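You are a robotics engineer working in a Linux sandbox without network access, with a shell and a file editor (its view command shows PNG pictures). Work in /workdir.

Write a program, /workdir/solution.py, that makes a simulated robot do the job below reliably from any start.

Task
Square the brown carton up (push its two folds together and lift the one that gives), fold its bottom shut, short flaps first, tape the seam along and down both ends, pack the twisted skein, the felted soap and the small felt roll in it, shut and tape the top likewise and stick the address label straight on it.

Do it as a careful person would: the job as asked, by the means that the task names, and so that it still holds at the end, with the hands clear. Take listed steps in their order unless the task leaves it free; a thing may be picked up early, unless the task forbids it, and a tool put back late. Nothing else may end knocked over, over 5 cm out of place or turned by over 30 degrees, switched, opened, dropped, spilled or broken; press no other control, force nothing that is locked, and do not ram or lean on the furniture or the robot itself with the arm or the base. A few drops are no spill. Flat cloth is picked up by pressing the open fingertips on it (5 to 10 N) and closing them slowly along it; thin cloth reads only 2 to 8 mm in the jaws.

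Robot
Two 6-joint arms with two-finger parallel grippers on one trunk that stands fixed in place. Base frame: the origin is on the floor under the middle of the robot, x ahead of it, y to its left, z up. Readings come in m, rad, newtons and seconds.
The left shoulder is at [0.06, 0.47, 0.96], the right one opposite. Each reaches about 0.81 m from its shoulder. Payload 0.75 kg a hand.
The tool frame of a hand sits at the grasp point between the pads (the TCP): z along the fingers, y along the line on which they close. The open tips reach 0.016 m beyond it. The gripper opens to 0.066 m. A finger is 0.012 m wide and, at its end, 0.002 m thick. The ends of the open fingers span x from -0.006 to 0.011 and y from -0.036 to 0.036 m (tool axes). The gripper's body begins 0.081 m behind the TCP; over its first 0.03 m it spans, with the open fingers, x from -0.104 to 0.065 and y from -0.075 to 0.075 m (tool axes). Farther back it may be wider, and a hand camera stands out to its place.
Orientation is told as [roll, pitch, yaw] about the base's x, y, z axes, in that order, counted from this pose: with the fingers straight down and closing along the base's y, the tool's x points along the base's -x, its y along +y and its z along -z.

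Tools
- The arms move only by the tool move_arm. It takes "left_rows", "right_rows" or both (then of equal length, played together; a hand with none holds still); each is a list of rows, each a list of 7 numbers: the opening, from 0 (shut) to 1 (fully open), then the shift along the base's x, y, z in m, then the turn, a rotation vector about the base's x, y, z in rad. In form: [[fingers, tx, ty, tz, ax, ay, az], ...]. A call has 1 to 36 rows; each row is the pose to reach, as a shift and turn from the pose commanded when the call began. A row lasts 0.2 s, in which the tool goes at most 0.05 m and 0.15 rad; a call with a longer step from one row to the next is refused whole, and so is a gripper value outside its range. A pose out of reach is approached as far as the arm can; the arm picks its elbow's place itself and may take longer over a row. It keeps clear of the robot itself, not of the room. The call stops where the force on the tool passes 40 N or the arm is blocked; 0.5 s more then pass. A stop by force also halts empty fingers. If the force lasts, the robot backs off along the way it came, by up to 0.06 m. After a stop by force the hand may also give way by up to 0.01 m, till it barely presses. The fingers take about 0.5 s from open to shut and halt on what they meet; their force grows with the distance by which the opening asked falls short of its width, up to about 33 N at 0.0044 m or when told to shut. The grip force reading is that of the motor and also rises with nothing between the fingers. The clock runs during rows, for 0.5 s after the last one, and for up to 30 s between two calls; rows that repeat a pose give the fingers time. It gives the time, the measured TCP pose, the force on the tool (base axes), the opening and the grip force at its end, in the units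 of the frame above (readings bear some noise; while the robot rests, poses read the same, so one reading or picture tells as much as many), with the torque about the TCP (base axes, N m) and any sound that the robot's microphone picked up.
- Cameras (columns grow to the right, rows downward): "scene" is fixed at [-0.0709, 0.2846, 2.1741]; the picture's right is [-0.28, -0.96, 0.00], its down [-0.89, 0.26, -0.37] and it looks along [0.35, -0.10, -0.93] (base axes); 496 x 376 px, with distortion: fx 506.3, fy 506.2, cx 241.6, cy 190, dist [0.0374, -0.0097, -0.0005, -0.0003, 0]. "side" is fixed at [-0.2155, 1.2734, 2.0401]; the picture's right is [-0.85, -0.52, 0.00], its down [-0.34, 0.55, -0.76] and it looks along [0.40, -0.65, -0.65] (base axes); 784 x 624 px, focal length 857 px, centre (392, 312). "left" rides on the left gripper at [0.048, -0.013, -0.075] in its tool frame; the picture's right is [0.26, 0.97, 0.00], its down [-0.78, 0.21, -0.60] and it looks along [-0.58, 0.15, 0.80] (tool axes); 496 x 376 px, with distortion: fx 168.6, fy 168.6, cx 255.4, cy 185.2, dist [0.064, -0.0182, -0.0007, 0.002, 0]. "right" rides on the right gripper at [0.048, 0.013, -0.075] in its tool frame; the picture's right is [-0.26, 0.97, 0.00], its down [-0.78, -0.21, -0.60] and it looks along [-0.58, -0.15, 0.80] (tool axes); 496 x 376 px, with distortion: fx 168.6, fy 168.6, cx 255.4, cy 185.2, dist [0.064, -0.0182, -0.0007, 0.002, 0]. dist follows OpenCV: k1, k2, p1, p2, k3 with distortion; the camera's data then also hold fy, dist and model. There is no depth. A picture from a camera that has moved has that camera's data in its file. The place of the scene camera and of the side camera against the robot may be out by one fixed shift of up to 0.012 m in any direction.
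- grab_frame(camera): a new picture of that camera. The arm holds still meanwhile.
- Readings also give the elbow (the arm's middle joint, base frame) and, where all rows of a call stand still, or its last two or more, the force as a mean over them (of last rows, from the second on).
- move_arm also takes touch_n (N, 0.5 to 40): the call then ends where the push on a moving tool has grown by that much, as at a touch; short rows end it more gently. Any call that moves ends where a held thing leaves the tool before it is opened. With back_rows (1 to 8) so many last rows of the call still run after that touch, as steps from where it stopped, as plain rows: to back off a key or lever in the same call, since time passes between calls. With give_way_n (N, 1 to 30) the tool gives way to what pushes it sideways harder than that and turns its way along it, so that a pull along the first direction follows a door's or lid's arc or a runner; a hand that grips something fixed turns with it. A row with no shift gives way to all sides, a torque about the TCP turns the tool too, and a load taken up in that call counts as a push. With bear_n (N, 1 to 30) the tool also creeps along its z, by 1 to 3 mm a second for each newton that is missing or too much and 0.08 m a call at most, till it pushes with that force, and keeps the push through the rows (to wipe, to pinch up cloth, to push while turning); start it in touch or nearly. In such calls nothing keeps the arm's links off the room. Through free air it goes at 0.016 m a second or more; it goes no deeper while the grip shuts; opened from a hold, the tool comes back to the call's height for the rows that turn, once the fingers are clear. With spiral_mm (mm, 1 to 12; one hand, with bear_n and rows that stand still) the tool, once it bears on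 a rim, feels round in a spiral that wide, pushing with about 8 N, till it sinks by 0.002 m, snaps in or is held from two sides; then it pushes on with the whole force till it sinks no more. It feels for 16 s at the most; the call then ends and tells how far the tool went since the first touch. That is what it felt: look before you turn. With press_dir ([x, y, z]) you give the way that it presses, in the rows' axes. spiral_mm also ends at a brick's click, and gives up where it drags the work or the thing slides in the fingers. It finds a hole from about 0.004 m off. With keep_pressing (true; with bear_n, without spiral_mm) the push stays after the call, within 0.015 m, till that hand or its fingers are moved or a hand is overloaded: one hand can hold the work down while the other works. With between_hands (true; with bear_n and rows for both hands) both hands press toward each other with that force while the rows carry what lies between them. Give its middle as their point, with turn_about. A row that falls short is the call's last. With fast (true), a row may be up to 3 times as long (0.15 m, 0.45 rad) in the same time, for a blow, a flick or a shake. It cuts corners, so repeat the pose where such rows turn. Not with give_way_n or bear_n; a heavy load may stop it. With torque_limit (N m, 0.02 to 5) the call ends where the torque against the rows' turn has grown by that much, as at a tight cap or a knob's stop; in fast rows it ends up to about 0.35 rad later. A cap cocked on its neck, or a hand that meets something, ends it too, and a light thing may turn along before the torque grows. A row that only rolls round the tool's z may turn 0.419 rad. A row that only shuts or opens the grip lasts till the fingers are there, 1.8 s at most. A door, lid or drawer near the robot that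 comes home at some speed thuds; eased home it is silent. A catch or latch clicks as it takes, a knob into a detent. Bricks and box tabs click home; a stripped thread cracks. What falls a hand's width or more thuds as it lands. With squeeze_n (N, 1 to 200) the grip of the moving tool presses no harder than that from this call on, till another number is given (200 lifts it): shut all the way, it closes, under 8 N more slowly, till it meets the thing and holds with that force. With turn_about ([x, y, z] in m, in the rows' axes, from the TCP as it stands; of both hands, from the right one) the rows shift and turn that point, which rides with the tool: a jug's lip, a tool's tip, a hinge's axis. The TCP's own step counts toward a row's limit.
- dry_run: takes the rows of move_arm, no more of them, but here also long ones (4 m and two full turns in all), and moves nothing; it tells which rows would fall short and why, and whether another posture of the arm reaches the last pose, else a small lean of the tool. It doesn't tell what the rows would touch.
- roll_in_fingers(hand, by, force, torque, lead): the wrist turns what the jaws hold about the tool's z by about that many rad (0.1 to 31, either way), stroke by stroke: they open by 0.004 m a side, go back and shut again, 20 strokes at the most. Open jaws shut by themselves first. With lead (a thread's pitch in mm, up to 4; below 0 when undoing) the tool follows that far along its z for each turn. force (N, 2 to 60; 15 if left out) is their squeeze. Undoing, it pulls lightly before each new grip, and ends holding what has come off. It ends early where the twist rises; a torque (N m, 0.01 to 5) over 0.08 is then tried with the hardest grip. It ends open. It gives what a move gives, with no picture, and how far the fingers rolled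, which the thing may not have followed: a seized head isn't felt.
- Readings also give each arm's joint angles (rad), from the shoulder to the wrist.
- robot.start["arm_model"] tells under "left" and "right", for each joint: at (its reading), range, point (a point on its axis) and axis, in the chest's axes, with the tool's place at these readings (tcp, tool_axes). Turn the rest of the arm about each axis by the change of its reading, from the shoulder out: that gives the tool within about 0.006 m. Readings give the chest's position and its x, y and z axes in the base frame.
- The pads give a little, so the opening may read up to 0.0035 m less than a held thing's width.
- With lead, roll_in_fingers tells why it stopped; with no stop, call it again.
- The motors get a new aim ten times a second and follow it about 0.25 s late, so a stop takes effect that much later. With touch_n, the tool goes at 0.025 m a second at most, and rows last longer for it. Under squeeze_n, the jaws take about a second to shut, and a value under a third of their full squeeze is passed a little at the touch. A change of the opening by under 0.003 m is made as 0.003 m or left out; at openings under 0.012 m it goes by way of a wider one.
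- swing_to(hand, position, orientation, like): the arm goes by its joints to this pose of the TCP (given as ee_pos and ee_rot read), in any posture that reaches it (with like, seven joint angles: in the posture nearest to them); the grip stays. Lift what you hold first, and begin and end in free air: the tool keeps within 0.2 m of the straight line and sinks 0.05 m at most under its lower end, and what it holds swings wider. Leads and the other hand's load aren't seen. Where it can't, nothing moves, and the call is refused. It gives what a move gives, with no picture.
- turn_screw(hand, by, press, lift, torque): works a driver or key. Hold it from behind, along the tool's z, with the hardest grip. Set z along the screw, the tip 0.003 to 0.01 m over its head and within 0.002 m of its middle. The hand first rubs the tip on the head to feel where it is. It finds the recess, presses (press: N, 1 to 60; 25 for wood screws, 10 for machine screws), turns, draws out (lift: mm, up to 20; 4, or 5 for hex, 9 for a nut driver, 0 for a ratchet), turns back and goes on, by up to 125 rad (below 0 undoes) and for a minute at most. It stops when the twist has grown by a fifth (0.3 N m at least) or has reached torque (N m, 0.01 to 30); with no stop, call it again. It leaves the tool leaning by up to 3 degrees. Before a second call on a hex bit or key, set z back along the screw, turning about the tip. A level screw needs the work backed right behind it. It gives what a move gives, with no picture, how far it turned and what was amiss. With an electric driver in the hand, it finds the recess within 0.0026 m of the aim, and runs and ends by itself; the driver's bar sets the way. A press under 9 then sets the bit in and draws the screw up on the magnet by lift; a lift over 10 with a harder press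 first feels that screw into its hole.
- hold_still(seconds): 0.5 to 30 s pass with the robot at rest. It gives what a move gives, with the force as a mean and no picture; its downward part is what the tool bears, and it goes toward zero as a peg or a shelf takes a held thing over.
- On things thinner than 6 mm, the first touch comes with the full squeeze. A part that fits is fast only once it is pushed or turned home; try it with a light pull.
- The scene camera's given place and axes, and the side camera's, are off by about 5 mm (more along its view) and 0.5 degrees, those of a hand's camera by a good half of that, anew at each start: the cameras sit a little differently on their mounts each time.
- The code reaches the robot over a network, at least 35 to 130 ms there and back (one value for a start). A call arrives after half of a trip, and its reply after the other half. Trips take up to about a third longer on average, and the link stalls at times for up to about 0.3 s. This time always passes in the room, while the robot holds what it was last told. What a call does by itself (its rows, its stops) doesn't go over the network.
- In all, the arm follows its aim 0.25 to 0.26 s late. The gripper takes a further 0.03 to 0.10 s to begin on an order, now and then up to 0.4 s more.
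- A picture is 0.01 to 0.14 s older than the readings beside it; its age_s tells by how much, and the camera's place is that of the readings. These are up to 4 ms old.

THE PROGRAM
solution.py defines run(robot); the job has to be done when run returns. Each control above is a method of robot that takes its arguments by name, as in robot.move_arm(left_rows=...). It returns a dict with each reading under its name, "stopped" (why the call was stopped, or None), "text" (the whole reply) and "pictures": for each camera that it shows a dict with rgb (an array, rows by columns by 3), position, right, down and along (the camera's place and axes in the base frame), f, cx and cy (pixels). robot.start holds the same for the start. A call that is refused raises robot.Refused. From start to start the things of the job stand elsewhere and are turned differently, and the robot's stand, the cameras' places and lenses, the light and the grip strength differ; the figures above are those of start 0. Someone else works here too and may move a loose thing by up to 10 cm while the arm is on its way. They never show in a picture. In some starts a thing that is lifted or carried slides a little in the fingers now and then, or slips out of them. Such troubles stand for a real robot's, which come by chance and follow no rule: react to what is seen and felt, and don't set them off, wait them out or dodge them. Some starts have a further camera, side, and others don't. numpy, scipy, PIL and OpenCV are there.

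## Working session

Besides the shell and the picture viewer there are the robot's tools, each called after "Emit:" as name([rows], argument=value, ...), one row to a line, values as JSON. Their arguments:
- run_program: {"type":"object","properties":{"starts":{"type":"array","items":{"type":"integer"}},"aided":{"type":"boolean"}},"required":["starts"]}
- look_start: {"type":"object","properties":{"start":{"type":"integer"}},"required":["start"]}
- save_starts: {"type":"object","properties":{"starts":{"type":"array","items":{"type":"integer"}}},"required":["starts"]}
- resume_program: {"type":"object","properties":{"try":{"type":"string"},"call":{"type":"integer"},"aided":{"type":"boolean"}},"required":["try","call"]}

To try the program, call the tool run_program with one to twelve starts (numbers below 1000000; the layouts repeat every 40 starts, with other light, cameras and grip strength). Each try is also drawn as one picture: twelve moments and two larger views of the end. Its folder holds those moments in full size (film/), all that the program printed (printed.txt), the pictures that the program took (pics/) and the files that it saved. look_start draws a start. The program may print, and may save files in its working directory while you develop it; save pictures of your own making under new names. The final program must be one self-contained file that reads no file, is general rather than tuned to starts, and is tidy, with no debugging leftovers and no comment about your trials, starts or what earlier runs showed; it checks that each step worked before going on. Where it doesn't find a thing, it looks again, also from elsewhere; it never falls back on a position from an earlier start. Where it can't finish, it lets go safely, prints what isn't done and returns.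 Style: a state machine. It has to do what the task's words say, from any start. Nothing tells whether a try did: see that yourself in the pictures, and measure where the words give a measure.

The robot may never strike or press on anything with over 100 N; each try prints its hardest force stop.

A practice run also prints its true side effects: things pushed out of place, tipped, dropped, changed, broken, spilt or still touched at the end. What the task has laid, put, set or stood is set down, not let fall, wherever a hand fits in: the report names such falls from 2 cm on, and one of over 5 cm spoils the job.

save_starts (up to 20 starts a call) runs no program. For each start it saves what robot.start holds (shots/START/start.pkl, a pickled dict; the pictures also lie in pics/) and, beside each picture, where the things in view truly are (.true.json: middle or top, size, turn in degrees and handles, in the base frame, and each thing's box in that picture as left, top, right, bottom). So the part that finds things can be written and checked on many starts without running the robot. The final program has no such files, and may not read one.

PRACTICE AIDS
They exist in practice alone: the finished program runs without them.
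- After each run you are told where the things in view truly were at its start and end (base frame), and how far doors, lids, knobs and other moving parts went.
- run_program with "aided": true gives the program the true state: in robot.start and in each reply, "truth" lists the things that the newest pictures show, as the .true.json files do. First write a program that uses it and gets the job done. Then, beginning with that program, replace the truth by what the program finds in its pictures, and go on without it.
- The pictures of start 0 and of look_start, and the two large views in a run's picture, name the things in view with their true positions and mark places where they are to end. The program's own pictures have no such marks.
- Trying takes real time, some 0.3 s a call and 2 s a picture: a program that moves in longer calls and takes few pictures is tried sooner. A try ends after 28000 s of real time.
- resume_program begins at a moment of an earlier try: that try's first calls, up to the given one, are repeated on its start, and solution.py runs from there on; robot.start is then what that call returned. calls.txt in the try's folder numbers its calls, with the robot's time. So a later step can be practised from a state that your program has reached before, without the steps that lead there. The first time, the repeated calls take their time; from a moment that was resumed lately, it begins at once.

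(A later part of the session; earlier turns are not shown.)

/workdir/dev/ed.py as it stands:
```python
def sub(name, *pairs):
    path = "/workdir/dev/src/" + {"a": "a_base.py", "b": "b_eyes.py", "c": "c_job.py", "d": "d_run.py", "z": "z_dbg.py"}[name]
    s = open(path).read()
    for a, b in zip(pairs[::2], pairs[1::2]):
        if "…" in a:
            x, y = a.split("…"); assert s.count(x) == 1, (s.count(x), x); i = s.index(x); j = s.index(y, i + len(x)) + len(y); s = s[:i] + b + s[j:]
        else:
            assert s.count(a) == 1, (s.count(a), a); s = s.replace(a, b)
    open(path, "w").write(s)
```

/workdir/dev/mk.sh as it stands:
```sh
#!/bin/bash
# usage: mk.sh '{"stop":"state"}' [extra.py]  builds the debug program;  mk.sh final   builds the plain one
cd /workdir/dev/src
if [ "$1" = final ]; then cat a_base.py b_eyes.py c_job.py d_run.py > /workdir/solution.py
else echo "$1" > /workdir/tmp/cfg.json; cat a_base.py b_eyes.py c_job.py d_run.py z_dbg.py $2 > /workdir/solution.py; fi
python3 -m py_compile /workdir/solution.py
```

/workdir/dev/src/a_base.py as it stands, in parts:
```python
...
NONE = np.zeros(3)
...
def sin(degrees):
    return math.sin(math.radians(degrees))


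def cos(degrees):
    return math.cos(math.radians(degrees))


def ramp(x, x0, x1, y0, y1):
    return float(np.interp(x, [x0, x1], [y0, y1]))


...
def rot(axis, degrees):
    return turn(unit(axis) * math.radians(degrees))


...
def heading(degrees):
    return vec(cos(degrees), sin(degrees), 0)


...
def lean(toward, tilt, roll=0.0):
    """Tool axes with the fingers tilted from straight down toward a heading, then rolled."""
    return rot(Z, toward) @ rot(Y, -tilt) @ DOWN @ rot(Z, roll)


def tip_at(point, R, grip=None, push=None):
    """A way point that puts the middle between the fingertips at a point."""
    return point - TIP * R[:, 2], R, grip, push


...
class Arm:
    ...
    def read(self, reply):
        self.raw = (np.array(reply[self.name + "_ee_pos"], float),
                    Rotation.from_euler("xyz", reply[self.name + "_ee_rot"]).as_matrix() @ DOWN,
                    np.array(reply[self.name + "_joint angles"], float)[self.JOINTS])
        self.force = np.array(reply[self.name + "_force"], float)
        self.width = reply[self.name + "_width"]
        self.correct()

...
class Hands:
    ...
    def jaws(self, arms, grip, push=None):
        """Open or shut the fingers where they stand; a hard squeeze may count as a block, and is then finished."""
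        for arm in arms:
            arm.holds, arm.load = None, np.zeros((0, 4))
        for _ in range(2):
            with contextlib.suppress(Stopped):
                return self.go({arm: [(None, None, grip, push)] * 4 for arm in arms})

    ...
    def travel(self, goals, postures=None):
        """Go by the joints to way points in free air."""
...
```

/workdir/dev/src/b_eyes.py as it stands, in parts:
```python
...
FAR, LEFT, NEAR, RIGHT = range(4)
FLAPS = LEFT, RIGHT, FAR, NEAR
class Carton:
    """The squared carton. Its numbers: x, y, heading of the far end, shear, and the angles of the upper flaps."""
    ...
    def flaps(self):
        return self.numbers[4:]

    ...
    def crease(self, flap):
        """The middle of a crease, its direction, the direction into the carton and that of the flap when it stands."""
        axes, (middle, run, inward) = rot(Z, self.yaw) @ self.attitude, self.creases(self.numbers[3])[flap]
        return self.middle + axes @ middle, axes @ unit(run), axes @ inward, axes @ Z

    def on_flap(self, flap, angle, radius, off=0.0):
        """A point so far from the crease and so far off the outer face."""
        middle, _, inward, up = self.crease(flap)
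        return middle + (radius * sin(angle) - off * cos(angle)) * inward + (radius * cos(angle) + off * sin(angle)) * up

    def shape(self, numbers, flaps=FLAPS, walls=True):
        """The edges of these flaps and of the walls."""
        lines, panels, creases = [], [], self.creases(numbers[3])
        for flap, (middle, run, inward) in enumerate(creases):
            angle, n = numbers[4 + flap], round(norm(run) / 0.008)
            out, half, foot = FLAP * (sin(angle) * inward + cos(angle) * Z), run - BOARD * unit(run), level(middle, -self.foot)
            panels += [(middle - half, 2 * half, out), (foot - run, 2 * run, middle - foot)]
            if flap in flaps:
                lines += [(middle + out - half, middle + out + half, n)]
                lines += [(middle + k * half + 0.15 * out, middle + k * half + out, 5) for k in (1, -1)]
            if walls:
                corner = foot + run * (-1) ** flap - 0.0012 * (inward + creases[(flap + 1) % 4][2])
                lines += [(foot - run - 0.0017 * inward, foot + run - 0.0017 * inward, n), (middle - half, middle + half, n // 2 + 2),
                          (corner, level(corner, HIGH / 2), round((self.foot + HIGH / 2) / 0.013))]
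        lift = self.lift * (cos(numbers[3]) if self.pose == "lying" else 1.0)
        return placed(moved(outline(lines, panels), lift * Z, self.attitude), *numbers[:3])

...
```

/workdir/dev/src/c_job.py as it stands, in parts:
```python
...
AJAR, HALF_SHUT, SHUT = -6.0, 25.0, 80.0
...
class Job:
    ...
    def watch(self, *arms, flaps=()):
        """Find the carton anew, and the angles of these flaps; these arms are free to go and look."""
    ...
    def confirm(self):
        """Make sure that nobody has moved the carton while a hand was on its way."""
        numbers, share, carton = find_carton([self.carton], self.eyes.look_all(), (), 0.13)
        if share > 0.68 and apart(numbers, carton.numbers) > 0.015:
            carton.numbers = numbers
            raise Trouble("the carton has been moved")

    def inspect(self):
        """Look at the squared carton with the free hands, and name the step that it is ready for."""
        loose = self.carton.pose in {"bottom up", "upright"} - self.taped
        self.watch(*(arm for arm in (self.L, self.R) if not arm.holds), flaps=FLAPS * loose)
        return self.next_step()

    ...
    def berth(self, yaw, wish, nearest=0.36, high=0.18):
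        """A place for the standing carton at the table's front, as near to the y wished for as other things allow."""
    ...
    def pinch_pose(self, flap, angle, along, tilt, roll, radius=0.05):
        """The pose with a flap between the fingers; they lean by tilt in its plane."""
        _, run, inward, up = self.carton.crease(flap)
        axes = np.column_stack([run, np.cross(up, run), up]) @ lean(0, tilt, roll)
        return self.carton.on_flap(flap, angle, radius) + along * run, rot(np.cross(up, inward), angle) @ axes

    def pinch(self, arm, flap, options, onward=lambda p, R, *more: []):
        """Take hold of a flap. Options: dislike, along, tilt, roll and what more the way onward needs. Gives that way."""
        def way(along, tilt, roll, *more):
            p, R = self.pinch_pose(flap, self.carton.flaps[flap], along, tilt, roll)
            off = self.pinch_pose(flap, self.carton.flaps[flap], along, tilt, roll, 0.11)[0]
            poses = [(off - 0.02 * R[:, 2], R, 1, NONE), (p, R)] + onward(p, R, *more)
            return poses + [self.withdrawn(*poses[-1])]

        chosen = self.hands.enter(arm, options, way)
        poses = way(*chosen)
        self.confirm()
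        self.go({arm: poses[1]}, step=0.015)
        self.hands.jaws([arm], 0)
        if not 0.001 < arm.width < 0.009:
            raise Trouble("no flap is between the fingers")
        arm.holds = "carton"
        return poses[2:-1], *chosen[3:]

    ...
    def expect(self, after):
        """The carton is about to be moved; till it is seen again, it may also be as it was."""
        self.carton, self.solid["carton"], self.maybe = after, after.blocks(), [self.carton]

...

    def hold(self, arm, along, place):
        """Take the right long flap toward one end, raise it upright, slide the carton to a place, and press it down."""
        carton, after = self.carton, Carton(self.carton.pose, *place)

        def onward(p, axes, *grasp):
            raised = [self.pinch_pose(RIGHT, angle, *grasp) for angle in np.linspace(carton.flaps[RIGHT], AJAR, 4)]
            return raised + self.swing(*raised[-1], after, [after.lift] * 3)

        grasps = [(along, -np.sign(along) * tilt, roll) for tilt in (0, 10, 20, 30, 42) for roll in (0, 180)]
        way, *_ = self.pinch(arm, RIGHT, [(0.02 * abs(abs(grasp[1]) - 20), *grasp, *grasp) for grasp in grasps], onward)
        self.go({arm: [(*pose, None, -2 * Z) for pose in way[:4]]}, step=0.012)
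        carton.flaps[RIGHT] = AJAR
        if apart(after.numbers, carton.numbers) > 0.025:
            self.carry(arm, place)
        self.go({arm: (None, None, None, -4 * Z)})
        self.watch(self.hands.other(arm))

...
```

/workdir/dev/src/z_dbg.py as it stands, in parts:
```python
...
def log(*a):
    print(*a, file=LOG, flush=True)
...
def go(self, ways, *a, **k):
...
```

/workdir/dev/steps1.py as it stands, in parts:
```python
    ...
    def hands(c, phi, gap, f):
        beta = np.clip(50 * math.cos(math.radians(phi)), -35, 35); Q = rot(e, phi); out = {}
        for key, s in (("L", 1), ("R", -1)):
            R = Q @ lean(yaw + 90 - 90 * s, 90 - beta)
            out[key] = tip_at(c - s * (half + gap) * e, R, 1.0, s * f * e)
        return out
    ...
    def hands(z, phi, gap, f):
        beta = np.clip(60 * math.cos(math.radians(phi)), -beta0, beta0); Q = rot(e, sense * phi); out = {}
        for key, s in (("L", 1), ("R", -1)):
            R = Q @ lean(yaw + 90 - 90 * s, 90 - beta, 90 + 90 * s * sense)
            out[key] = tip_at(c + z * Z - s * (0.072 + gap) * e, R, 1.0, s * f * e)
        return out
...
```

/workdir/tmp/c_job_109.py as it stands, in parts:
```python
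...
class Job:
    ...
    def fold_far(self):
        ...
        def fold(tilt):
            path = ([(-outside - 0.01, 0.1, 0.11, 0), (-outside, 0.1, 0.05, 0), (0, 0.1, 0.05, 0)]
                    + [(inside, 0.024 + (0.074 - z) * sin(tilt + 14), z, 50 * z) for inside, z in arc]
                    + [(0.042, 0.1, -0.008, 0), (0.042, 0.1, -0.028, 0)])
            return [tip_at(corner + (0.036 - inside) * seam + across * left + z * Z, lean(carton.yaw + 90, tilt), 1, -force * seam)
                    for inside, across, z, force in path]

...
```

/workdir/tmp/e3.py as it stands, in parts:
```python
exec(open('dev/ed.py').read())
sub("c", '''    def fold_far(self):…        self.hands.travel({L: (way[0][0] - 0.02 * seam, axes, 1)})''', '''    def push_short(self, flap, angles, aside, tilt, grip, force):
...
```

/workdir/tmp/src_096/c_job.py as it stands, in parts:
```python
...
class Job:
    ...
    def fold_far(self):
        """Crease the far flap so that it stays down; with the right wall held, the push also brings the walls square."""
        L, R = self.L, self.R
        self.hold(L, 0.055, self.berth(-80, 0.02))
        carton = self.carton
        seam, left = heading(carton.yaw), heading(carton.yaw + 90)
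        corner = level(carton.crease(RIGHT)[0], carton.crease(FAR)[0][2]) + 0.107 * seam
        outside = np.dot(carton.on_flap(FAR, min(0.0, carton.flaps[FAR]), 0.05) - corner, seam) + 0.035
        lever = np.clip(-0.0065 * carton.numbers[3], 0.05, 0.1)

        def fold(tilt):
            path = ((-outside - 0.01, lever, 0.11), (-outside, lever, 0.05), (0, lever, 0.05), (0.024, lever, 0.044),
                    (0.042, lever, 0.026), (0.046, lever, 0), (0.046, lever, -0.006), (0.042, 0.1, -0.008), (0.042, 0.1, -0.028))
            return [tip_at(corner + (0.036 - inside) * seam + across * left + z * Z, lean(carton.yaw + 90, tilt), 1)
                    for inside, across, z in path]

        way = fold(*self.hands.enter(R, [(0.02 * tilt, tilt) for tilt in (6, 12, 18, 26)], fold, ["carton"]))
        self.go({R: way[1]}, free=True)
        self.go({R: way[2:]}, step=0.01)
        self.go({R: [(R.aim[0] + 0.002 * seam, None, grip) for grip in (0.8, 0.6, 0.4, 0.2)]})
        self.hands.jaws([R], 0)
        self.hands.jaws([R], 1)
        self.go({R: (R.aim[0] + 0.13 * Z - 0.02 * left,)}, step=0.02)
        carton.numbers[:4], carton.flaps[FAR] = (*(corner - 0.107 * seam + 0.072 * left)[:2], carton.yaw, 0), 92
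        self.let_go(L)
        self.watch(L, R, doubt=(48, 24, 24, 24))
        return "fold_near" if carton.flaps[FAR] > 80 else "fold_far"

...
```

Emit:
resume_program(try="100_start7", call=68, aided=true)

```text
start 7: the program ran to its end; ended at 210 s after 76 calls; force stops 0; side effects: none; picture: runs/110_start7/film.png
truly, at the start (base frame, m): brown carton middle [0.365, 0.09, 0.742], turned -71.0 degrees; twisted skein middle [0.337, 0.307, 0.758], turned -175.0 degrees; brown carton inside top [0.323, 0.076, 0.813], turned -71.0 degrees; felted soap middle [0.495, 0.262, 0.756], turned 169.0 degrees; small felt roll middle [0.389, 0.438, 0.759], turned -119.0 degrees; address label middle [0.535, -0.46, 0.815], turned -86.0 degrees; leaflet middle [0.634, 0.27, 0.887], turned -90.0 degrees; brown carton back bottom flap middle [0.329, -0.07, 0.751], turned to 0.0 degrees (shut 90.0, open 0.0); brown carton left top flap middle [0.431, 0.151, 0.748], turned to 0.0 degrees (shut 90.0, open 0.0); brown carton back wall middle [0.411, -0.042, 0.751], turned to 178.0 degrees (shut 90.0, open 0.0); brown carton left wall middle [0.354, 0.124, 0.748], turned to 2.0 degrees (shut 90.0, open 0.0); brown carton front top flap middle [0.447, 0.119, 0.742], turned to 0.0 degrees (shut 90.0, open 0.0); brown carton front bottom flap middle [0.283, 0.062, 0.742], turned to 0.0 degrees (shut 90.0, open 0.0); brown carton back top flap middle [0.492, -0.013, 0.751], turned to 0.0 degrees (shut 90.0, open 0.0); brown carton left bottom flap middle [0.276, 0.097, 0.748], turned to 0.0 degrees (shut 90.0, open 0.0); teal tape gun middle [0.422, -0.276, 0.769], turned -4.0 degrees
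truly, at the end (base frame, m): brown carton middle [0.293, 0.001, 0.861], turned -79.0 degrees; twisted skein middle [0.337, 0.307, 0.758], turned -175.0 degrees; brown carton inside top [0.363, 0.015, 0.906], turned -79.0 degrees; felted soap middle [0.495, 0.262, 0.756], turned 169.0 degrees; small felt roll middle [0.389, 0.438, 0.759], turned -119.0 degrees; address label middle [0.535, -0.46, 0.815], turned -86.0 degrees; brown carton left bottom flap middle [0.343, 0.114, 0.944], turned to 1.1 degrees (shut 90.0, open 0.0); brown carton right bottom flap middle [0.385, -0.094, 0.944], turned to 0.8 degrees (shut 90.0, open 0.0); brown carton front bottom flap middle [0.289, 0.0, 0.948], turned to -6.2 degrees (shut 90.0, open 0.0); brown carton left wall middle [0.343, 0.115, 0.861], turned to 86.1 degrees (shut 90.0, open 0.0); brown carton back bottom flap middle [0.439, 0.02, 0.948], turned to -5.8 degrees (shut 90.0, open 0.0); brown carton right wall middle [0.385, -0.095, 0.861], turned to 86.1 degrees (shut 90.0, open 0.0); brown carton back wall middle [0.435, 0.02, 0.861], turned to 93.9 degrees (shut 90.0, open 0.0); brown carton left top flap middle [0.343, 0.116, 0.779], turned to -1.1 degrees (shut 90.0, open 0.0); brown carton right top flap middle [0.385, -0.095, 0.779], turned to 0.0 degrees (shut 90.0, open 0.0); brown carton front top flap middle [0.295, 0.001, 0.775], turned to 3.7 degrees (shut 90.0, open 0.0)
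truly, parts that move: brown carton back bottom flap turns from 90 (shut) to 0 (open) degrees: 0 at the start, -16 to 0.7 on the way, -5.8 at the end; brown carton left top flap turns from 90 (shut) to 0 (open) degrees: 0 at the start, -1.3 to 0 on the way, -1.1 at the end; brown carton back wall turns from 90 (shut) to 0 (open) degrees: 178 at the start, 89.7 to 178 on the way, 93.9 at the end; brown carton left wall turns from 90 (shut) to 0 (open) degrees: 2 at the start, 2 to 90.3 on the way, 86.1 at the end; brown carton front top flap turns from 90 (shut) to 0 (open) degrees: 0 at the start, 0 to 5.3 on the way, 3.7 at the end; brown carton front bottom flap turns from 90 (shut) to 0 (open) degrees: 0 at the start, -16.1 to 0.1 on the way, -6.2 at the end; brown carton back top flap turns from 90 (shut) to 0 (open) degrees: 0 at the start, 0 to 1.2 on the way, 1.1 at the end; brown carton left bottom flap turns from 90 (shut) to 0 (open) degrees: 0 at the start, 0 to 3.1 on the way, 1.1 at the end
resumed 109_start7/state068.key fold_far 0.000
  FIT 73 bot 0.379 0.026 -64 sh-19 q0.85 -7,3,-0@1/-0 -5,-1,-0@3/1 -5,3,-0@4/1 -7,7,-0@-1/0
  FIT 87 bot 0.389 -0.070 -32 sh-3 q0.59 ? -19,-30,-0@-1/-0 -4,3,-0@99/1 -17,-32,-0@-0/-1
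  FIT 90 bot 0.389 -0.069 -32 sh-3 q0.60 ? -19,-30,-0@-1/-0 -4,3,-0@98/1 -17,-32,-0@-0/-1
  FIT 93 bot 0.413 -0.053 -17 sh-7 q0.65 4,-21,-0@23/1 -8,-6,-0@-2/-0 7,-6,-0@96/1 19,-22,-0@9/-1
  FIT 98 bot 0.394 -0.038 -15 sh-14 q0.69 -14,-2,-0@5/1 -22,6,-0@1/-0 -13,4,-0@6/1 -4,-5,-0@7/-1
  FIT 102 bot 0.393 -0.035 -14 sh-13 q0.75 -14,3,-0@-1/1 -25,11,-0@6/-0 -14,6,-0@4/1 -4,-3,-0@2/-1
  FIT 107 bot 0.401 -0.035 -13 sh-25 q0.79 -6,5,-0@2/1 -5,3,-0@2/-0 -6,3,-0@3/1 -7,4,-0@-2/-1
  FIT 114 bot 0.307 0.028 -45 sh1 q0.85 -7,1,-0@2/1 -6,2,-0@-6/-6 -6,3,-0@1/1 -7,2,-0@-6/-7
  FIT 118 bot 0.309 0.028 -44 sh-0 q0.85 -3,3,-0@2/1 -5,3,-0@-4/-6 -6,1,-0@1/1 -4,2,-0@-7/-7
  FIT 128 bot 0.361 0.014 -78 sh-4 q0.83 -3,4,-0@1/1 -3,3,-0@-2/-6 -3,4,-0@3/1 -3,4,-0@-8/-6
  FIT 134 bot 0.361 0.013 -79 sh-4 q0.88 -3,4,-0@1/1 -2,2,-0@-2/-6 -3,3,-0@3/1 -3,4,-0@-8/-6
short@68 spread@102 short@114 short@134 -> fold_short
```

```bash
cd /workdir && grep -A1 "fold_short:\|crease_far:" runs/110_start7/log.txt | grep -v "^--" | sed 's/  */ /g; s/ [fblr]t-\?[0-9.]*//g; s/Wb[0-9.]* //; s/ [lr] \[[^]]*\]//g; s/ w0[.0-9]*//g; s/ r[0-9] / /g' | paste - - | cut -c1-150 | head -24
```

```text
 [74 119s fold_short:1527] e[-1 1 -1] F[-4 3 0] e[-2 2 1] F[2 1 4]	 W73.0 bb0.7 fb0.1 lb1.3 c [0.315, 0.01, 0.861] -63 t90
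 [75 120s fold_short:1528] e[-1 -2 1] F[-4 4 0] e[-10 10 2] F[-6 -5 0]	 W73.1 bb0.7 fb0.1 lb1.6 rb1.1 c [0.327, 0.007, 0.861] -49 t90
 [76 121s fold_short:1528] e[-1 -2 -1] F[-4 6 0] e[-7 7 -1] F[-6 -4 0]	 W63.4 bb0.7 fb0.1 lb3.1 rb3.3 c [0.322, -0.001, 0.861] -38 t90
 [77 122s fold_short:1528] e[-1 -1 -1] F[-4 5 -2] e[-6 6 -2] F[-5 -6 0]	 W54.3 bb0.4 fb0.1 lb3.1 rb3.3 c [0.325, -0.005, 0.861] -25 t90
 [78 123s fold_short:1528] e[-1 -2 -4] F[-4 5 0] e[-5 5 -1] F[-3 -3 1]	 W48.2 bb-0.1 fb0.1 lb2.7 rb2.1 c [0.329, -0.01, 0.861] -16 t90
 [79 124s fold_short:1528] e[-2 0 -5] F[-4 6 1] e[-3 2 0] F[ 1 -2 5]	 W44.4 bb-0.1 fb-0.9 lb2.7 rb3.0 c [0.329, -0.013, 0.861] -12 t90
 [80 125s fold_short:1528] e[-2 0 -5] F[-4 5 2] e[0 0 1] F[ 2 -2 8]	 W41.2 bb-0.4 fb-1.7 lb2.7 rb3.0 c [0.328, -0.015, 0.861] -9 t90
 [81 126s fold_short:1528] e[-2 2 -6] F[-4 4 1] e[ 3 -2 0] F[ 2 -1 6]	 W38.9 bb-0.5 fb-1.6 lb2.4 rb2.9 c [0.328, -0.018, 0.861] -6 t90
 [82 127s fold_short:1528] e[-2 2 -6] F[1 1 4] e[ 3 -4 1] F[-1 -5 8]	 W38.3 bb-0.5 fb-1.5 lb1.7 rb2.1 c [0.327, -0.019, 0.861] -5 t90
 [83 129s fold_short:1528] e[-1 0 2] F[-2 4 11] e[ 4 -1 12] F[ 0 -2 16]	 W36.6 bb-0.5 fb-1.5 lb1.5 rb1.5 c [0.328, -0.018, 0.861] -4 t90
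```

```bash
cd /workdir && cp dev/src/c_job.py tmp/c_job_110.py && cp tmp/c_job_109.py dev/src/c_job.py && cat > tmp/e4.py <<'EOF'
exec(open('dev/ed.py').read())
sub("c", '''(0, 0.1, 0.05, 0)]
                    + [(inside, 0.024 + (0.074 - z) * sin(tilt + 14), z, 50 * z) for inside, z in arc]''',
'''(-0.002, 0.1, 0.05, 0), (-0.012, 0.09, 0.05, 0), (-0.012, 0.012, 0.056, 0)]
                    + [(inside, ramp(z, 0, 0.035, 0.05, 0.012), z, 50 * z) for inside, z in arc]''',
'''def hold(self, arm, along, place):''', '''def hold(self, arm, along, place, ajar=AJAR):''',
'''np.linspace(carton.flaps[RIGHT], AJAR, 4)''', '''np.linspace(carton.flaps[RIGHT], ajar, 4)''',
'''        carton.flaps[RIGHT] = AJAR
        if apart''', '''        carton.flaps[RIGHT] = ajar
        if apart''',
'''self.hold(L, 0.055, self.berth(-80, 0.02))''', '''self.hold(L, 0.055, self.berth(-80, 0.02), -16)''')
EOF
python3 tmp/e4.py; dev/mk.sh '{"stop":"fold_near","max":1,"peek":["fold_far"],"cams":["scene"]}'; cat > dev/pk.sh <<'EOF'
#!/bin/bash
# pk.sh run pattern [n]: peeked steps
grep -A2 "$2" /workdir/runs/$1/log.txt | grep "$2\|^      " | sed 's/  */ /g; s/ [fblr]t-\?[0-9.]*//g; s/Wb[0-9.]* //; s/ [lr] \[[^]]*\]//g; s/ w0[.0-9]*//g; s/ r[0-9] / /g; s/ [0-9]*s [a-z_]*:[0-9]*//' | paste - - | cut -c1-170 | head -${3:-24}
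EOF
chmod +x dev/pk.sh
```

```text
(no output)
```

Emit:
resume_program(try="100_start7", call=68, aided=true)

```text
start 7: the program ran to its end; ended at 112 s after 0 calls; force stops 0; side effects: none; picture: runs/111_start7/film.png
truly, at the start (base frame, m): brown carton middle [0.365, 0.09, 0.742], turned -71.0 degrees; twisted skein middle [0.337, 0.307, 0.758], turned -175.0 degrees; brown carton inside top [0.323, 0.076, 0.813], turned -71.0 degrees; felted soap middle [0.495, 0.262, 0.756], turned 169.0 degrees; small felt roll middle [0.389, 0.438, 0.759], turned -119.0 degrees; address label middle [0.535, -0.46, 0.815], turned -86.0 degrees; leaflet middle [0.634, 0.27, 0.887], turned -90.0 degrees; brown carton back bottom flap middle [0.329, -0.07, 0.751], turned to 0.0 degrees (shut 90.0, open 0.0); brown carton left top flap middle [0.431, 0.151, 0.748], turned to 0.0 degrees (shut 90.0, open 0.0); brown carton back wall middle [0.411, -0.042, 0.751], turned to 178.0 degrees (shut 90.0, open 0.0); brown carton left wall middle [0.354, 0.124, 0.748], turned to 2.0 degrees (shut 90.0, open 0.0); brown carton front top flap middle [0.447, 0.119, 0.742], turned to 0.0 degrees (shut 90.0, open 0.0); brown carton front bottom flap middle [0.283, 0.062, 0.742], turned to 0.0 degrees (shut 90.0, open 0.0); brown carton back top flap middle [0.492, -0.013, 0.751], turned to 0.0 degrees (shut 90.0, open 0.0); brown carton left bottom flap middle [0.276, 0.097, 0.748], turned to 0.0 degrees (shut 90.0, open 0.0); teal tape gun middle [0.422, -0.276, 0.769], turned -4.0 degrees
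truly, at the end (base frame, m): brown carton middle [0.315, 0.01, 0.861], turned -63.0 degrees; twisted skein middle [0.337, 0.307, 0.758], turned -175.0 degrees; brown carton inside top [0.379, 0.043, 0.906], turned -63.0 degrees; felted soap middle [0.495, 0.262, 0.756], turned 169.0 degrees; small felt roll middle [0.389, 0.438, 0.759], turned -119.0 degrees; address label middle [0.535, -0.46, 0.815], turned -86.0 degrees; brown carton left bottom flap middle [0.338, 0.118, 0.944], turned to 1.3 degrees (shut 90.0, open 0.0); brown carton right bottom flap middle [0.433, -0.073, 0.944], turned to -0.0 degrees (shut 90.0, open 0.0); brown carton front bottom flap middle [0.315, 0.01, 0.948], turned to 0.1 degrees (shut 90.0, open 0.0); brown carton left wall middle [0.338, 0.119, 0.861], turned to 73.0 degrees (shut 90.0, open 0.0); brown carton back bottom flap middle [0.455, 0.036, 0.948], turned to 0.7 degrees (shut 90.0, open 0.0); brown carton right wall middle [0.433, -0.073, 0.861], turned to 73.0 degrees (shut 90.0, open 0.0); brown carton back wall middle [0.456, 0.036, 0.861], turned to 107.0 degrees (shut 90.0, open 0.0); brown carton left top flap middle [0.338, 0.119, 0.779], turned to -1.3 degrees (shut 90.0, open 0.0); brown carton right top flap middle [0.433, -0.073, 0.779], turned to 0.0 degrees (shut 90.0, open 0.0); brown carton front top flap middle [0.316, 0.011, 0.775], turned to 3.4 degrees (shut 90.0, open 0.0)
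truly, parts that move: brown carton back bottom flap turns from 90 (shut) to 0 (open) degrees: 0 at the start, 0 to 0.7 on the way, 0.7 at the end; brown carton left top flap turns from 90 (shut) to 0 (open) degrees: 0 at the start, -1.3 to 0 on the way, -1.3 at the end; brown carton back wall turns from 90 (shut) to 0 (open) degrees: 178 at the start, 107 to 178 on the way, 107 at the end; brown carton left wall turns from 90 (shut) to 0 (open) degrees: 2 at the start, 2 to 73 on the way, 73 at the end; brown carton front top flap turns from 90 (shut) to 0 (open) degrees: 0 at the start, 0 to 3.4 on the way, 3.4 at the end; brown carton front bottom flap turns from 90 (shut) to 0 (open) degrees: 0 at the start, 0 to 0.1 on the way, 0.1 at the end; brown carton back top flap turns from 90 (shut) to 0 (open) degrees: 0 at the start, 0 to 0 on the way, 0 at the end; brown carton left bottom flap turns from 90 (shut) to 0 (open) degrees: 0 at the start, 0 to 1.3 on the way, 1.3 at the end
resumed 110_start7/state068.key fold_short 0.000
short@68 -> fold_short
```

```bash
cd /workdir && dev/pk.sh 111_start7 "fold_far:" 14
```

```text
(no output)
```

```bash
cd /workdir && dev/mk.sh '{"stop":"fold_near","max":1,"peek":["fold_far"],"cams":["scene"],"as":{"fold_short":"fold_far"}}'
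```

```text
(no output)
```

Emit:
resume_program(try="100_start7", call=68, aided=true)

```text
start 7: the program ran to its end; ended at 180 s after 45 calls; force stops 0; side effects: none; picture: runs/112_start7/film.png
truly, at the start (base frame, m): brown carton middle [0.365, 0.09, 0.742], turned -71.0 degrees; twisted skein middle [0.337, 0.307, 0.758], turned -175.0 degrees; brown carton inside top [0.323, 0.076, 0.813], turned -71.0 degrees; felted soap middle [0.495, 0.262, 0.756], turned 169.0 degrees; small felt roll middle [0.389, 0.438, 0.759], turned -119.0 degrees; address label middle [0.535, -0.46, 0.815], turned -86.0 degrees; leaflet middle [0.634, 0.27, 0.887], turned -90.0 degrees; brown carton back bottom flap middle [0.329, -0.07, 0.751], turned to 0.0 degrees (shut 90.0, open 0.0); brown carton left top flap middle [0.431, 0.151, 0.748], turned to 0.0 degrees (shut 90.0, open 0.0); brown carton back wall middle [0.411, -0.042, 0.751], turned to 178.0 degrees (shut 90.0, open 0.0); brown carton left wall middle [0.354, 0.124, 0.748], turned to 2.0 degrees (shut 90.0, open 0.0); brown carton front top flap middle [0.447, 0.119, 0.742], turned to 0.0 degrees (shut 90.0, open 0.0); brown carton front bottom flap middle [0.283, 0.062, 0.742], turned to 0.0 degrees (shut 90.0, open 0.0); brown carton back top flap middle [0.492, -0.013, 0.751], turned to 0.0 degrees (shut 90.0, open 0.0); brown carton left bottom flap middle [0.276, 0.097, 0.748], turned to 0.0 degrees (shut 90.0, open 0.0); teal tape gun middle [0.422, -0.276, 0.769], turned -4.0 degrees
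truly, at the end (base frame, m): brown carton middle [0.282, -0.037, 0.861], turned -81.0 degrees; twisted skein middle [0.337, 0.307, 0.758], turned -175.0 degrees; brown carton inside top [0.353, -0.027, 0.906], turned -81.0 degrees; felted soap middle [0.495, 0.262, 0.756], turned 169.0 degrees; small felt roll middle [0.389, 0.438, 0.759], turned -119.0 degrees; address label middle [0.535, -0.46, 0.815], turned -86.0 degrees; brown carton right bottom flap middle [0.369, -0.144, 0.944], turned to 0.0 degrees (shut 90.0, open 0.0); brown carton front bottom flap middle [0.281, -0.038, 0.948], turned to -0.9 degrees (shut 90.0, open 0.0); brown carton back bottom flap middle [0.426, -0.04, 0.948], turned to -1.2 degrees (shut 90.0, open 0.0); brown carton left bottom flap middle [0.338, 0.066, 0.944], turned to 1.1 degrees (shut 90.0, open 0.0); brown carton right wall middle [0.369, -0.144, 0.861], turned to 80.2 degrees (shut 90.0, open 0.0); brown carton back wall middle [0.425, -0.04, 0.861], turned to 99.8 degrees (shut 90.0, open 0.0); brown carton left wall middle [0.338, 0.067, 0.861], turned to 80.2 degrees (shut 90.0, open 0.0); brown carton right top flap middle [0.369, -0.144, 0.779], turned to 0.0 degrees (shut 90.0, open 0.0); brown carton front top flap middle [0.285, -0.037, 0.775], turned to 4.4 degrees (shut 90.0, open 0.0); brown carton left top flap middle [0.338, 0.068, 0.779], turned to -1.2 degrees (shut 90.0, open 0.0)
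truly, parts that move: brown carton back bottom flap turns from 90 (shut) to 0 (open) degrees: 0 at the start, -14.9 to 0.7 on the way, -1.2 at the end; brown carton left top flap turns from 90 (shut) to 0 (open) degrees: 0 at the start, -1.3 to 0 on the way, -1.2 at the end; brown carton back wall turns from 90 (shut) to 0 (open) degrees: 178 at the start, 99.1 to 178 on the way, 99.8 at the end; brown carton left wall turns from 90 (shut) to 0 (open) degrees: 2 at the start, 2 to 80.9 on the way, 80.2 at the end; brown carton front top flap turns from 90 (shut) to 0 (open) degrees: 0 at the start, 0 to 4.4 on the way, 4.4 at the end; brown carton front bottom flap turns from 90 (shut) to 0 (open) degrees: 0 at the start, -13.7 to 1.2 on the way, -0.9 at the end; brown carton back top flap turns from 90 (shut) to 0 (open) degrees: 0 at the start, 0 to 0.1 on the way, 0.1 at the end; brown carton left bottom flap turns from 90 (shut) to 0 (open) degrees: 0 at the start, 0 to 1.3 on the way, 1.1 at the end
resumed 111_start7/state068.key fold_short 0.000
  FIT 82 bot 0.367 0.029 -80 sh-15 q0.61 6,14,-10@2/-0 8,15,-24@13/1 4,15,-11@4/1 4,14,3@-21/-4
  FIT 86 bot 0.373 0.026 -79 sh-18 q0.62 15,11,-10@-0/-0 14,10,-24@3/1 8,11,-11@1/1 11,12,3@-17/-4
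  FIT 90 bot 0.363 0.020 -84 sh-18 q0.59 -5,4,-10@-4/-0 2,-3,-24@12/1 7,6,-11@5/1 1,12,3@-20/-4
fold_far: the carton does not show as it should
far@68 recover@90 inspect@97 spread@101 far@113 -> fold_far
```

```bash
cd /workdir && dev/pk.sh 112_start7 "fold_far:" 14
```

```text
(no output)
```

```bash
cd /workdir && cp tmp/c_job_110.py dev/src/c_job.py && cat > tmp/e5.py <<'EOF'
exec(open('dev/ed.py').read())
sub("b", '''    def shape(self, numbers, flaps=FLAPS''', '''    def pinched(self, flap, angle, along, tilt, roll, radius=0.05):
        """The pose of a hand with a flap between its fingers; they lean by tilt in its plane."""
        _, run, inward, up = self.crease(flap)
        axes = np.column_stack([run, np.cross(up, run), up]) @ lean(0, tilt, roll)
        return self.on_flap(flap, angle, radius) + along * run, rot(np.cross(up, inward), angle) @ axes

    def shape(self, numbers, flaps=FLAPS''')
sub("c", '''    def pinch_pose(self…    def pinch(self''', '''    def pinch(self''',
'''p, R = self.pinch_pose(''', '''p, R = self.carton.pinched(''', '''off = self.pinch_pose(''', '''off = self.carton.pinched(''',
'''[self.pinch_pose(RIGHT''', '''[carton.pinched(RIGHT''',
'''    def fold_short(self):…    def leave_flap''', '''    def true_up(self):
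        """Take a short flap in each hand, and bring the walls square while the carton slides to lie between the arms."""
        start, after = self.carton.numbers[:4], Carton(self.carton.pose, *self.berth(-80, 0.02))
        stages, ways = [Carton(after.pose, *numbers) for numbers in np.linspace(start, after.numbers[:4], 5)], {}
        for arm, flap, side in ((self.L, NEAR, -1), (self.R, FAR, 1)):
            grasps = [(0.025 * side, tilt * side, 90 - 90 * side) for tilt in (-10, 0, 10, 20, 30, 42)]
            ways[arm], *_ = self.pinch(arm, flap, [(0.02 * abs(grasp[1] - 10 * side), *grasp, *grasp) for grasp in grasps],
                                       lambda p, R, *grasp: [stage.pinched(flap, 0, *grasp) for stage in stages] + [after.pinched(flap, 8, *grasp)])
        after.flaps[:] = self.carton.flaps
        self.expect(after)
        self.go({arm: [(*pose, None, -1.5 * Z) for pose in way] for arm, way in ways.items()}, step=0.012)
        self.hands.jaws(ways, 0.45, NONE)

    def fold_short(self):
        """Push both short flaps in at once, so that the pushes cancel."""
        def push(flap):
            inward, way = carton.crease(flap)[2], []
            for angle in range(0, 101, 10):
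                axes = rot(np.cross(inward, Z), ramp(angle, 0, 60, 5, 25)) @ lean(carton.yaw + 90, 10)
                point = carton.on_flap(flap, angle, 0.052, 0.002) + 0.025 * heading(carton.yaw + 90)
                way.append(tip_at(point + 0.015 * axes[:, 1] * np.sign(axes[:, 1] @ inward), axes, 0.45,
                                  ramp(angle, 0, 30, 0, 4) * (cos(angle) * inward - sin(angle) * Z)))
            return way

        fresh = max(self.carton.flaps[[FAR, NEAR]]) < 14
        if fresh:
            self.true_up()
        carton = self.carton
        ways = {self.L: push(NEAR), self.R: push(FAR)}
        if not fresh:
            self.hands.travel({arm: (way[0][0] + 0.05 * Z, *way[0][1:]) for arm, way in ways.items()})
            self.confirm()
        self.go(ways, step=0.01)
        carton.flaps[[FAR, NEAR]] = 60, 100
        self.leave_flap(self.R, FAR)
        self.watch(flaps=[FAR])
        if carton.flaps[FAR] > 40:
            return "crease_far"
        self.leave_flap(self.L, NEAR)
        self.inspect()
        return "spread"

    def leave_flap''')
EOF
python3 tmp/e5.py; dev/mk.sh '{"stop":"fold_near","max":1,"peek":["fold_short","crease_far","true_up"],"cams":["scene"],"as":{"fold_far":"fold_short"},"fits":1}'
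```

```text
(no output)
```

Emit:
resume_program(try="100_start7", call=68, aided=true)

```text
start 7: the program ran to its end; ended at 177 s after 78 calls; force stops 0; side effects: none; picture: runs/113_start7/film.png
truly, at the start (base frame, m): brown carton middle [0.365, 0.09, 0.742], turned -71.0 degrees; twisted skein middle [0.337, 0.307, 0.758], turned -175.0 degrees; brown carton inside top [0.323, 0.076, 0.813], turned -71.0 degrees; felted soap middle [0.495, 0.262, 0.756], turned 169.0 degrees; small felt roll middle [0.389, 0.438, 0.759], turned -119.0 degrees; address label middle [0.535, -0.46, 0.815], turned -86.0 degrees; leaflet middle [0.634, 0.27, 0.887], turned -90.0 degrees; brown carton back bottom flap middle [0.329, -0.07, 0.751], turned to 0.0 degrees (shut 90.0, open 0.0); brown carton left top flap middle [0.431, 0.151, 0.748], turned to 0.0 degrees (shut 90.0, open 0.0); brown carton back wall middle [0.411, -0.042, 0.751], turned to 178.0 degrees (shut 90.0, open 0.0); brown carton left wall middle [0.354, 0.124, 0.748], turned to 2.0 degrees (shut 90.0, open 0.0); brown carton front top flap middle [0.447, 0.119, 0.742], turned to 0.0 degrees (shut 90.0, open 0.0); brown carton front bottom flap middle [0.283, 0.062, 0.742], turned to 0.0 degrees (shut 90.0, open 0.0); brown carton back top flap middle [0.492, -0.013, 0.751], turned to 0.0 degrees (shut 90.0, open 0.0); brown carton left bottom flap middle [0.276, 0.097, 0.748], turned to 0.0 degrees (shut 90.0, open 0.0); teal tape gun middle [0.422, -0.276, 0.769], turned -4.0 degrees
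truly, at the end (base frame, m): brown carton middle [0.296, 0.009, 0.861], turned -78.0 degrees; twisted skein middle [0.337, 0.307, 0.758], turned -175.0 degrees; brown carton inside top [0.366, 0.024, 0.906], turned -78.0 degrees; felted soap middle [0.495, 0.262, 0.756], turned 169.0 degrees; small felt roll middle [0.389, 0.438, 0.759], turned -119.0 degrees; address label middle [0.535, -0.46, 0.815], turned -86.0 degrees; brown carton left bottom flap middle [0.351, 0.097, 0.925], turned to 61.5 degrees (shut 90.0, open 0.0); brown carton front bottom flap middle [0.296, 0.009, 0.948], turned to 0.1 degrees (shut 90.0, open 0.0); brown carton right bottom flap middle [0.381, -0.047, 0.905], turned to 94.9 degrees (shut 90.0, open 0.0); brown carton back bottom flap middle [0.436, 0.037, 0.948], turned to 0.7 degrees (shut 90.0, open 0.0); brown carton right wall middle [0.388, -0.082, 0.861], turned to 89.2 degrees (shut 90.0, open 0.0); brown carton left wall middle [0.345, 0.128, 0.861], turned to 89.2 degrees (shut 90.0, open 0.0); brown carton back wall middle [0.437, 0.037, 0.861], turned to 90.8 degrees (shut 90.0, open 0.0); brown carton right top flap middle [0.388, -0.082, 0.779], turned to 0.0 degrees (shut 90.0, open 0.0); brown carton left top flap middle [0.345, 0.128, 0.779], turned to -1.2 degrees (shut 90.0, open 0.0); brown carton front top flap middle [0.298, 0.01, 0.775], turned to 4.5 degrees (shut 90.0, open 0.0)
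truly, parts that move: brown carton back bottom flap turns from 90 (shut) to 0 (open) degrees: 0 at the start, 0 to 0.7 on the way, 0.7 at the end; brown carton left top flap turns from 90 (shut) to 0 (open) degrees: 0 at the start, -1.3 to 0 on the way, -1.2 at the end; brown carton back wall turns from 90 (shut) to 0 (open) degrees: 178 at the start, 90.2 to 178 on the way, 90.8 at the end; brown carton left wall turns from 90 (shut) to 0 (open) degrees: 2 at the start, 2 to 89.8 on the way, 89.2 at the end; brown carton front top flap turns from 90 (shut) to 0 (open) degrees: 0 at the start, 0 to 5.5 on the way, 4.5 at the end; brown carton front bottom flap turns from 90 (shut) to 0 (open) degrees: 0 at the start, 0 to 0.1 on the way, 0.1 at the end; brown carton back top flap turns from 90 (shut) to 0 (open) degrees: 0 at the start, -2.3 to 0.1 on the way, -0.1 at the end; brown carton left bottom flap turns from 90 (shut) to 0 (open) degrees: 0 at the start, -1.1 to 104.3 on the way, 61.5 at the end
resumed 112_start7/state068.key fold_far 0.000
  FIT 72 bot 0.380 0.027 -64 sh-17 q0.83 -6,4,-0@1/-0 -5,3,-0@4/1 -5,5,-0@6/1 -6,6,-0@-1/0
  FIT 78 bot 0.374 0.032 -64 sh-18 q0.81 -10,4,-0@1/-0 -9,2,-0@1/1 -10,4,-0@8/4 -10,6,-0@0/0
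  FIT 102 bot 0.360 0.022 -79 sh-0 q0.82 -6,3,-0@53/51 -5,4,-0@3/1 -5,3,-0@103/102 -6,2,-0@-2/0
  FIT 120 bot 0.362 0.025 -78 sh-1 q0.89 -4,3,-0@96/95 -4,2,-0@3/1 -4,2,-0@64/62 -5,3,-0@-1/0
short@68 crease_far@102 near@120 -> fold_near
```

```bash
cd /workdir && dev/pk.sh 113_start7 "fold_short:\|crease_far:\|true_up:" 27
```

```text
 [81] e[ 0 -1 -1] F[ 4 -7 3] e[-4 5 -1] F[6 9 4]	 W74.2 bb0.7 fb0.1 lb-0.3 rb-0.4 c [0.312, 0.013, 0.861] -65 t90
 [82] e[-2 -3 -2] F[ 2 -3 1] e[-2 4 -1] F[ 7 11 3]	 W76.3 bb0.7 fb0.1 lb-0.6 rb-0.7 c [0.307, 0.011, 0.861] -67 t90
 [83] e[-4 -4 0] F[-3 2 -1] e[-2 3 -1] F[6 9 2]	 W79.6 bb0.7 fb0.1 lb-1.1 rb-0.3 c [0.303, 0.01, 0.862] -70 t90
 [84] e[-4 -4 -2] F[-4 3 -1] e[-1 3 -1] F[ 7 10 4]	 W83.3 bb0.7 fb0.1 lb-0.6 rb-0.4 c [0.299, 0.008, 0.861] -74 t90
 [85] e[-4 -4 -2] F[-5 4 -2] e[-2 2 -1] F[ 7 10 3]	 W87.3 bb0.7 fb0.1 lb-0.7 rb-0.7 c [0.294, 0.006, 0.861] -78 t90
 [86] e[-3 -2 -1] F[-4 6 -1] e[-3 2 -1] F[-5 -6 0]	 W88.7 bb0.7 fb0.1 lb6.3 rb6.6 c [0.295, 0.006, 0.861] -79 t90
 [88] e[-1 -1 -3] F[ 5 -8 2] e[ 0 0 -5] F[ 1 2 -3]	 W88.6 bb0.7 fb0.1 lb0.5 rb0.5 c [0.295, 0.006, 0.861] -79 t90
 [89] e[-1 0 -3] F[ 4 -3 0] e[ 0 -1 -2] F[7 7 2]	 W88.6 bb0.7 fb0.1 lb6.2 rb4.9 c [0.295, 0.007, 0.861] -79 t90
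 [90] e[ 0 1 -2] F[ 4 -3 2] e[ 1 -3 -1] F[7 4 3]	 W88.6 bb0.7 fb0.1 lb14.9 rb12.4 c [0.296, 0.007, 0.861] -79 t90
 [91] e[-1 0 -2] F[ 5 -3 3] e[ 1 -1 -1] F[7 4 3]	 W88.6 bb0.7 fb0.1 lb26.2 rb24.6 c [0.296, 0.007, 0.861] -79 t90
 [92] e[-1 0 -2] F[ 4 -4 2] e[ 0 0 -1] F[7 5 3]	 W88.6 bb0.7 fb0.1 lb37.1 rb35.9 c [0.296, 0.007, 0.861] -79 t90
 [93] e[-1 0 -1] F[ 5 -4 4] e[0 0 0] F[6 5 5]	 W88.6 bb0.7 fb0.1 lb46.6 rb46.6 c [0.295, 0.007, 0.861] -79 t90
 [94] e[-2 -1 -2] F[ 4 -4 4] e[-1 1 -2] F[6 6 5]	 W88.6 bb0.7 fb0.1 lb57.9 rb59.5 c [0.295, 0.007, 0.861] -79 t90
 [95] e[-1 -1 -1] F[0 2 6] e[0 0 0] F[1 0 6]	 W88.6 bb0.7 fb0.1 lb67.8 rb68.4 c [0.296, 0.007, 0.861] -79 t90
 [96] e[-2 -1 -1] F[ 1 -1 7] e[0 0 0] F[1 2 6]	 W88.6 bb0.7 fb0.1 lb78.0 rb78.6 c [0.295, 0.007, 0.861] -79 t90
 [97] e[-2 -1 -3] F[ 1 -1 6] e[-1 0 -1] F[1 1 5]	 W88.6 bb0.7 fb0.1 lb90.8 rb90.7 c [0.295, 0.006, 0.861] -79 t90
 [98] e[-2 -1 -3] F[ 1 -1 7] e[-1 0 -2] F[1 2 6]	 W88.6 bb0.7 fb0.1 lb101.7 rb102.4 c [0.295, 0.006, 0.861] -79 t90
 [104] e[ 0 -1 -3] F[-2 -1 1]	 W88.5 bb0.7 fb0.1 lb102.3 rb51.4 c [0.295, 0.007, 0.861] -79 t90
 [105] e[ 0 -1 3] F[0 1 4]	 W88.5 bb0.7 fb0.1 lb102.3 rb67.5 c [0.295, 0.007, 0.861] -79 t90
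 [106] e[0 2 6] F[1 2 6]	 W88.5 bb0.7 fb0.1 lb102.3 rb89.8 c [0.295, 0.007, 0.861] -79 t90
 [107] e[0 3 7] F[0 1 6]	 W88.4 bb0.7 fb0.1 lb102.3 rb118.4 c [0.295, 0.007, 0.861] -79 t90
 [108] e[-1 5 3] F[4 6 0]	 W88.0 bb0.7 fb0.1 lb103.1 rb124.6 c [0.295, 0.006, 0.861] -79 t90
 [109] e[-2 5 3] F[3 5 0]	 W87.3 bb0.7 fb0.1 lb104.3 rb125.9 c [0.295, 0.004, 0.861] -80 t90
 [111] e[0 3 2] F[5 8 4]	 W87.9 bb0.7 fb0.1 lb99.4 rb140.0 c [0.296, 0.004, 0.861] -79 t90
 [112] e[1 1 1] F[2 2 1]	 W89.6 bb0.7 fb0.1 lb98.4 rb157.9 c [0.296, 0.005, 0.861] -79 t90
 [115] e[-2 3 -6] F[-6 -7 -4]	 W89.8 bb0.7 fb0.1 lb98.0 rb95.0 c [0.296, 0.007, 0.861] -79 t90
```

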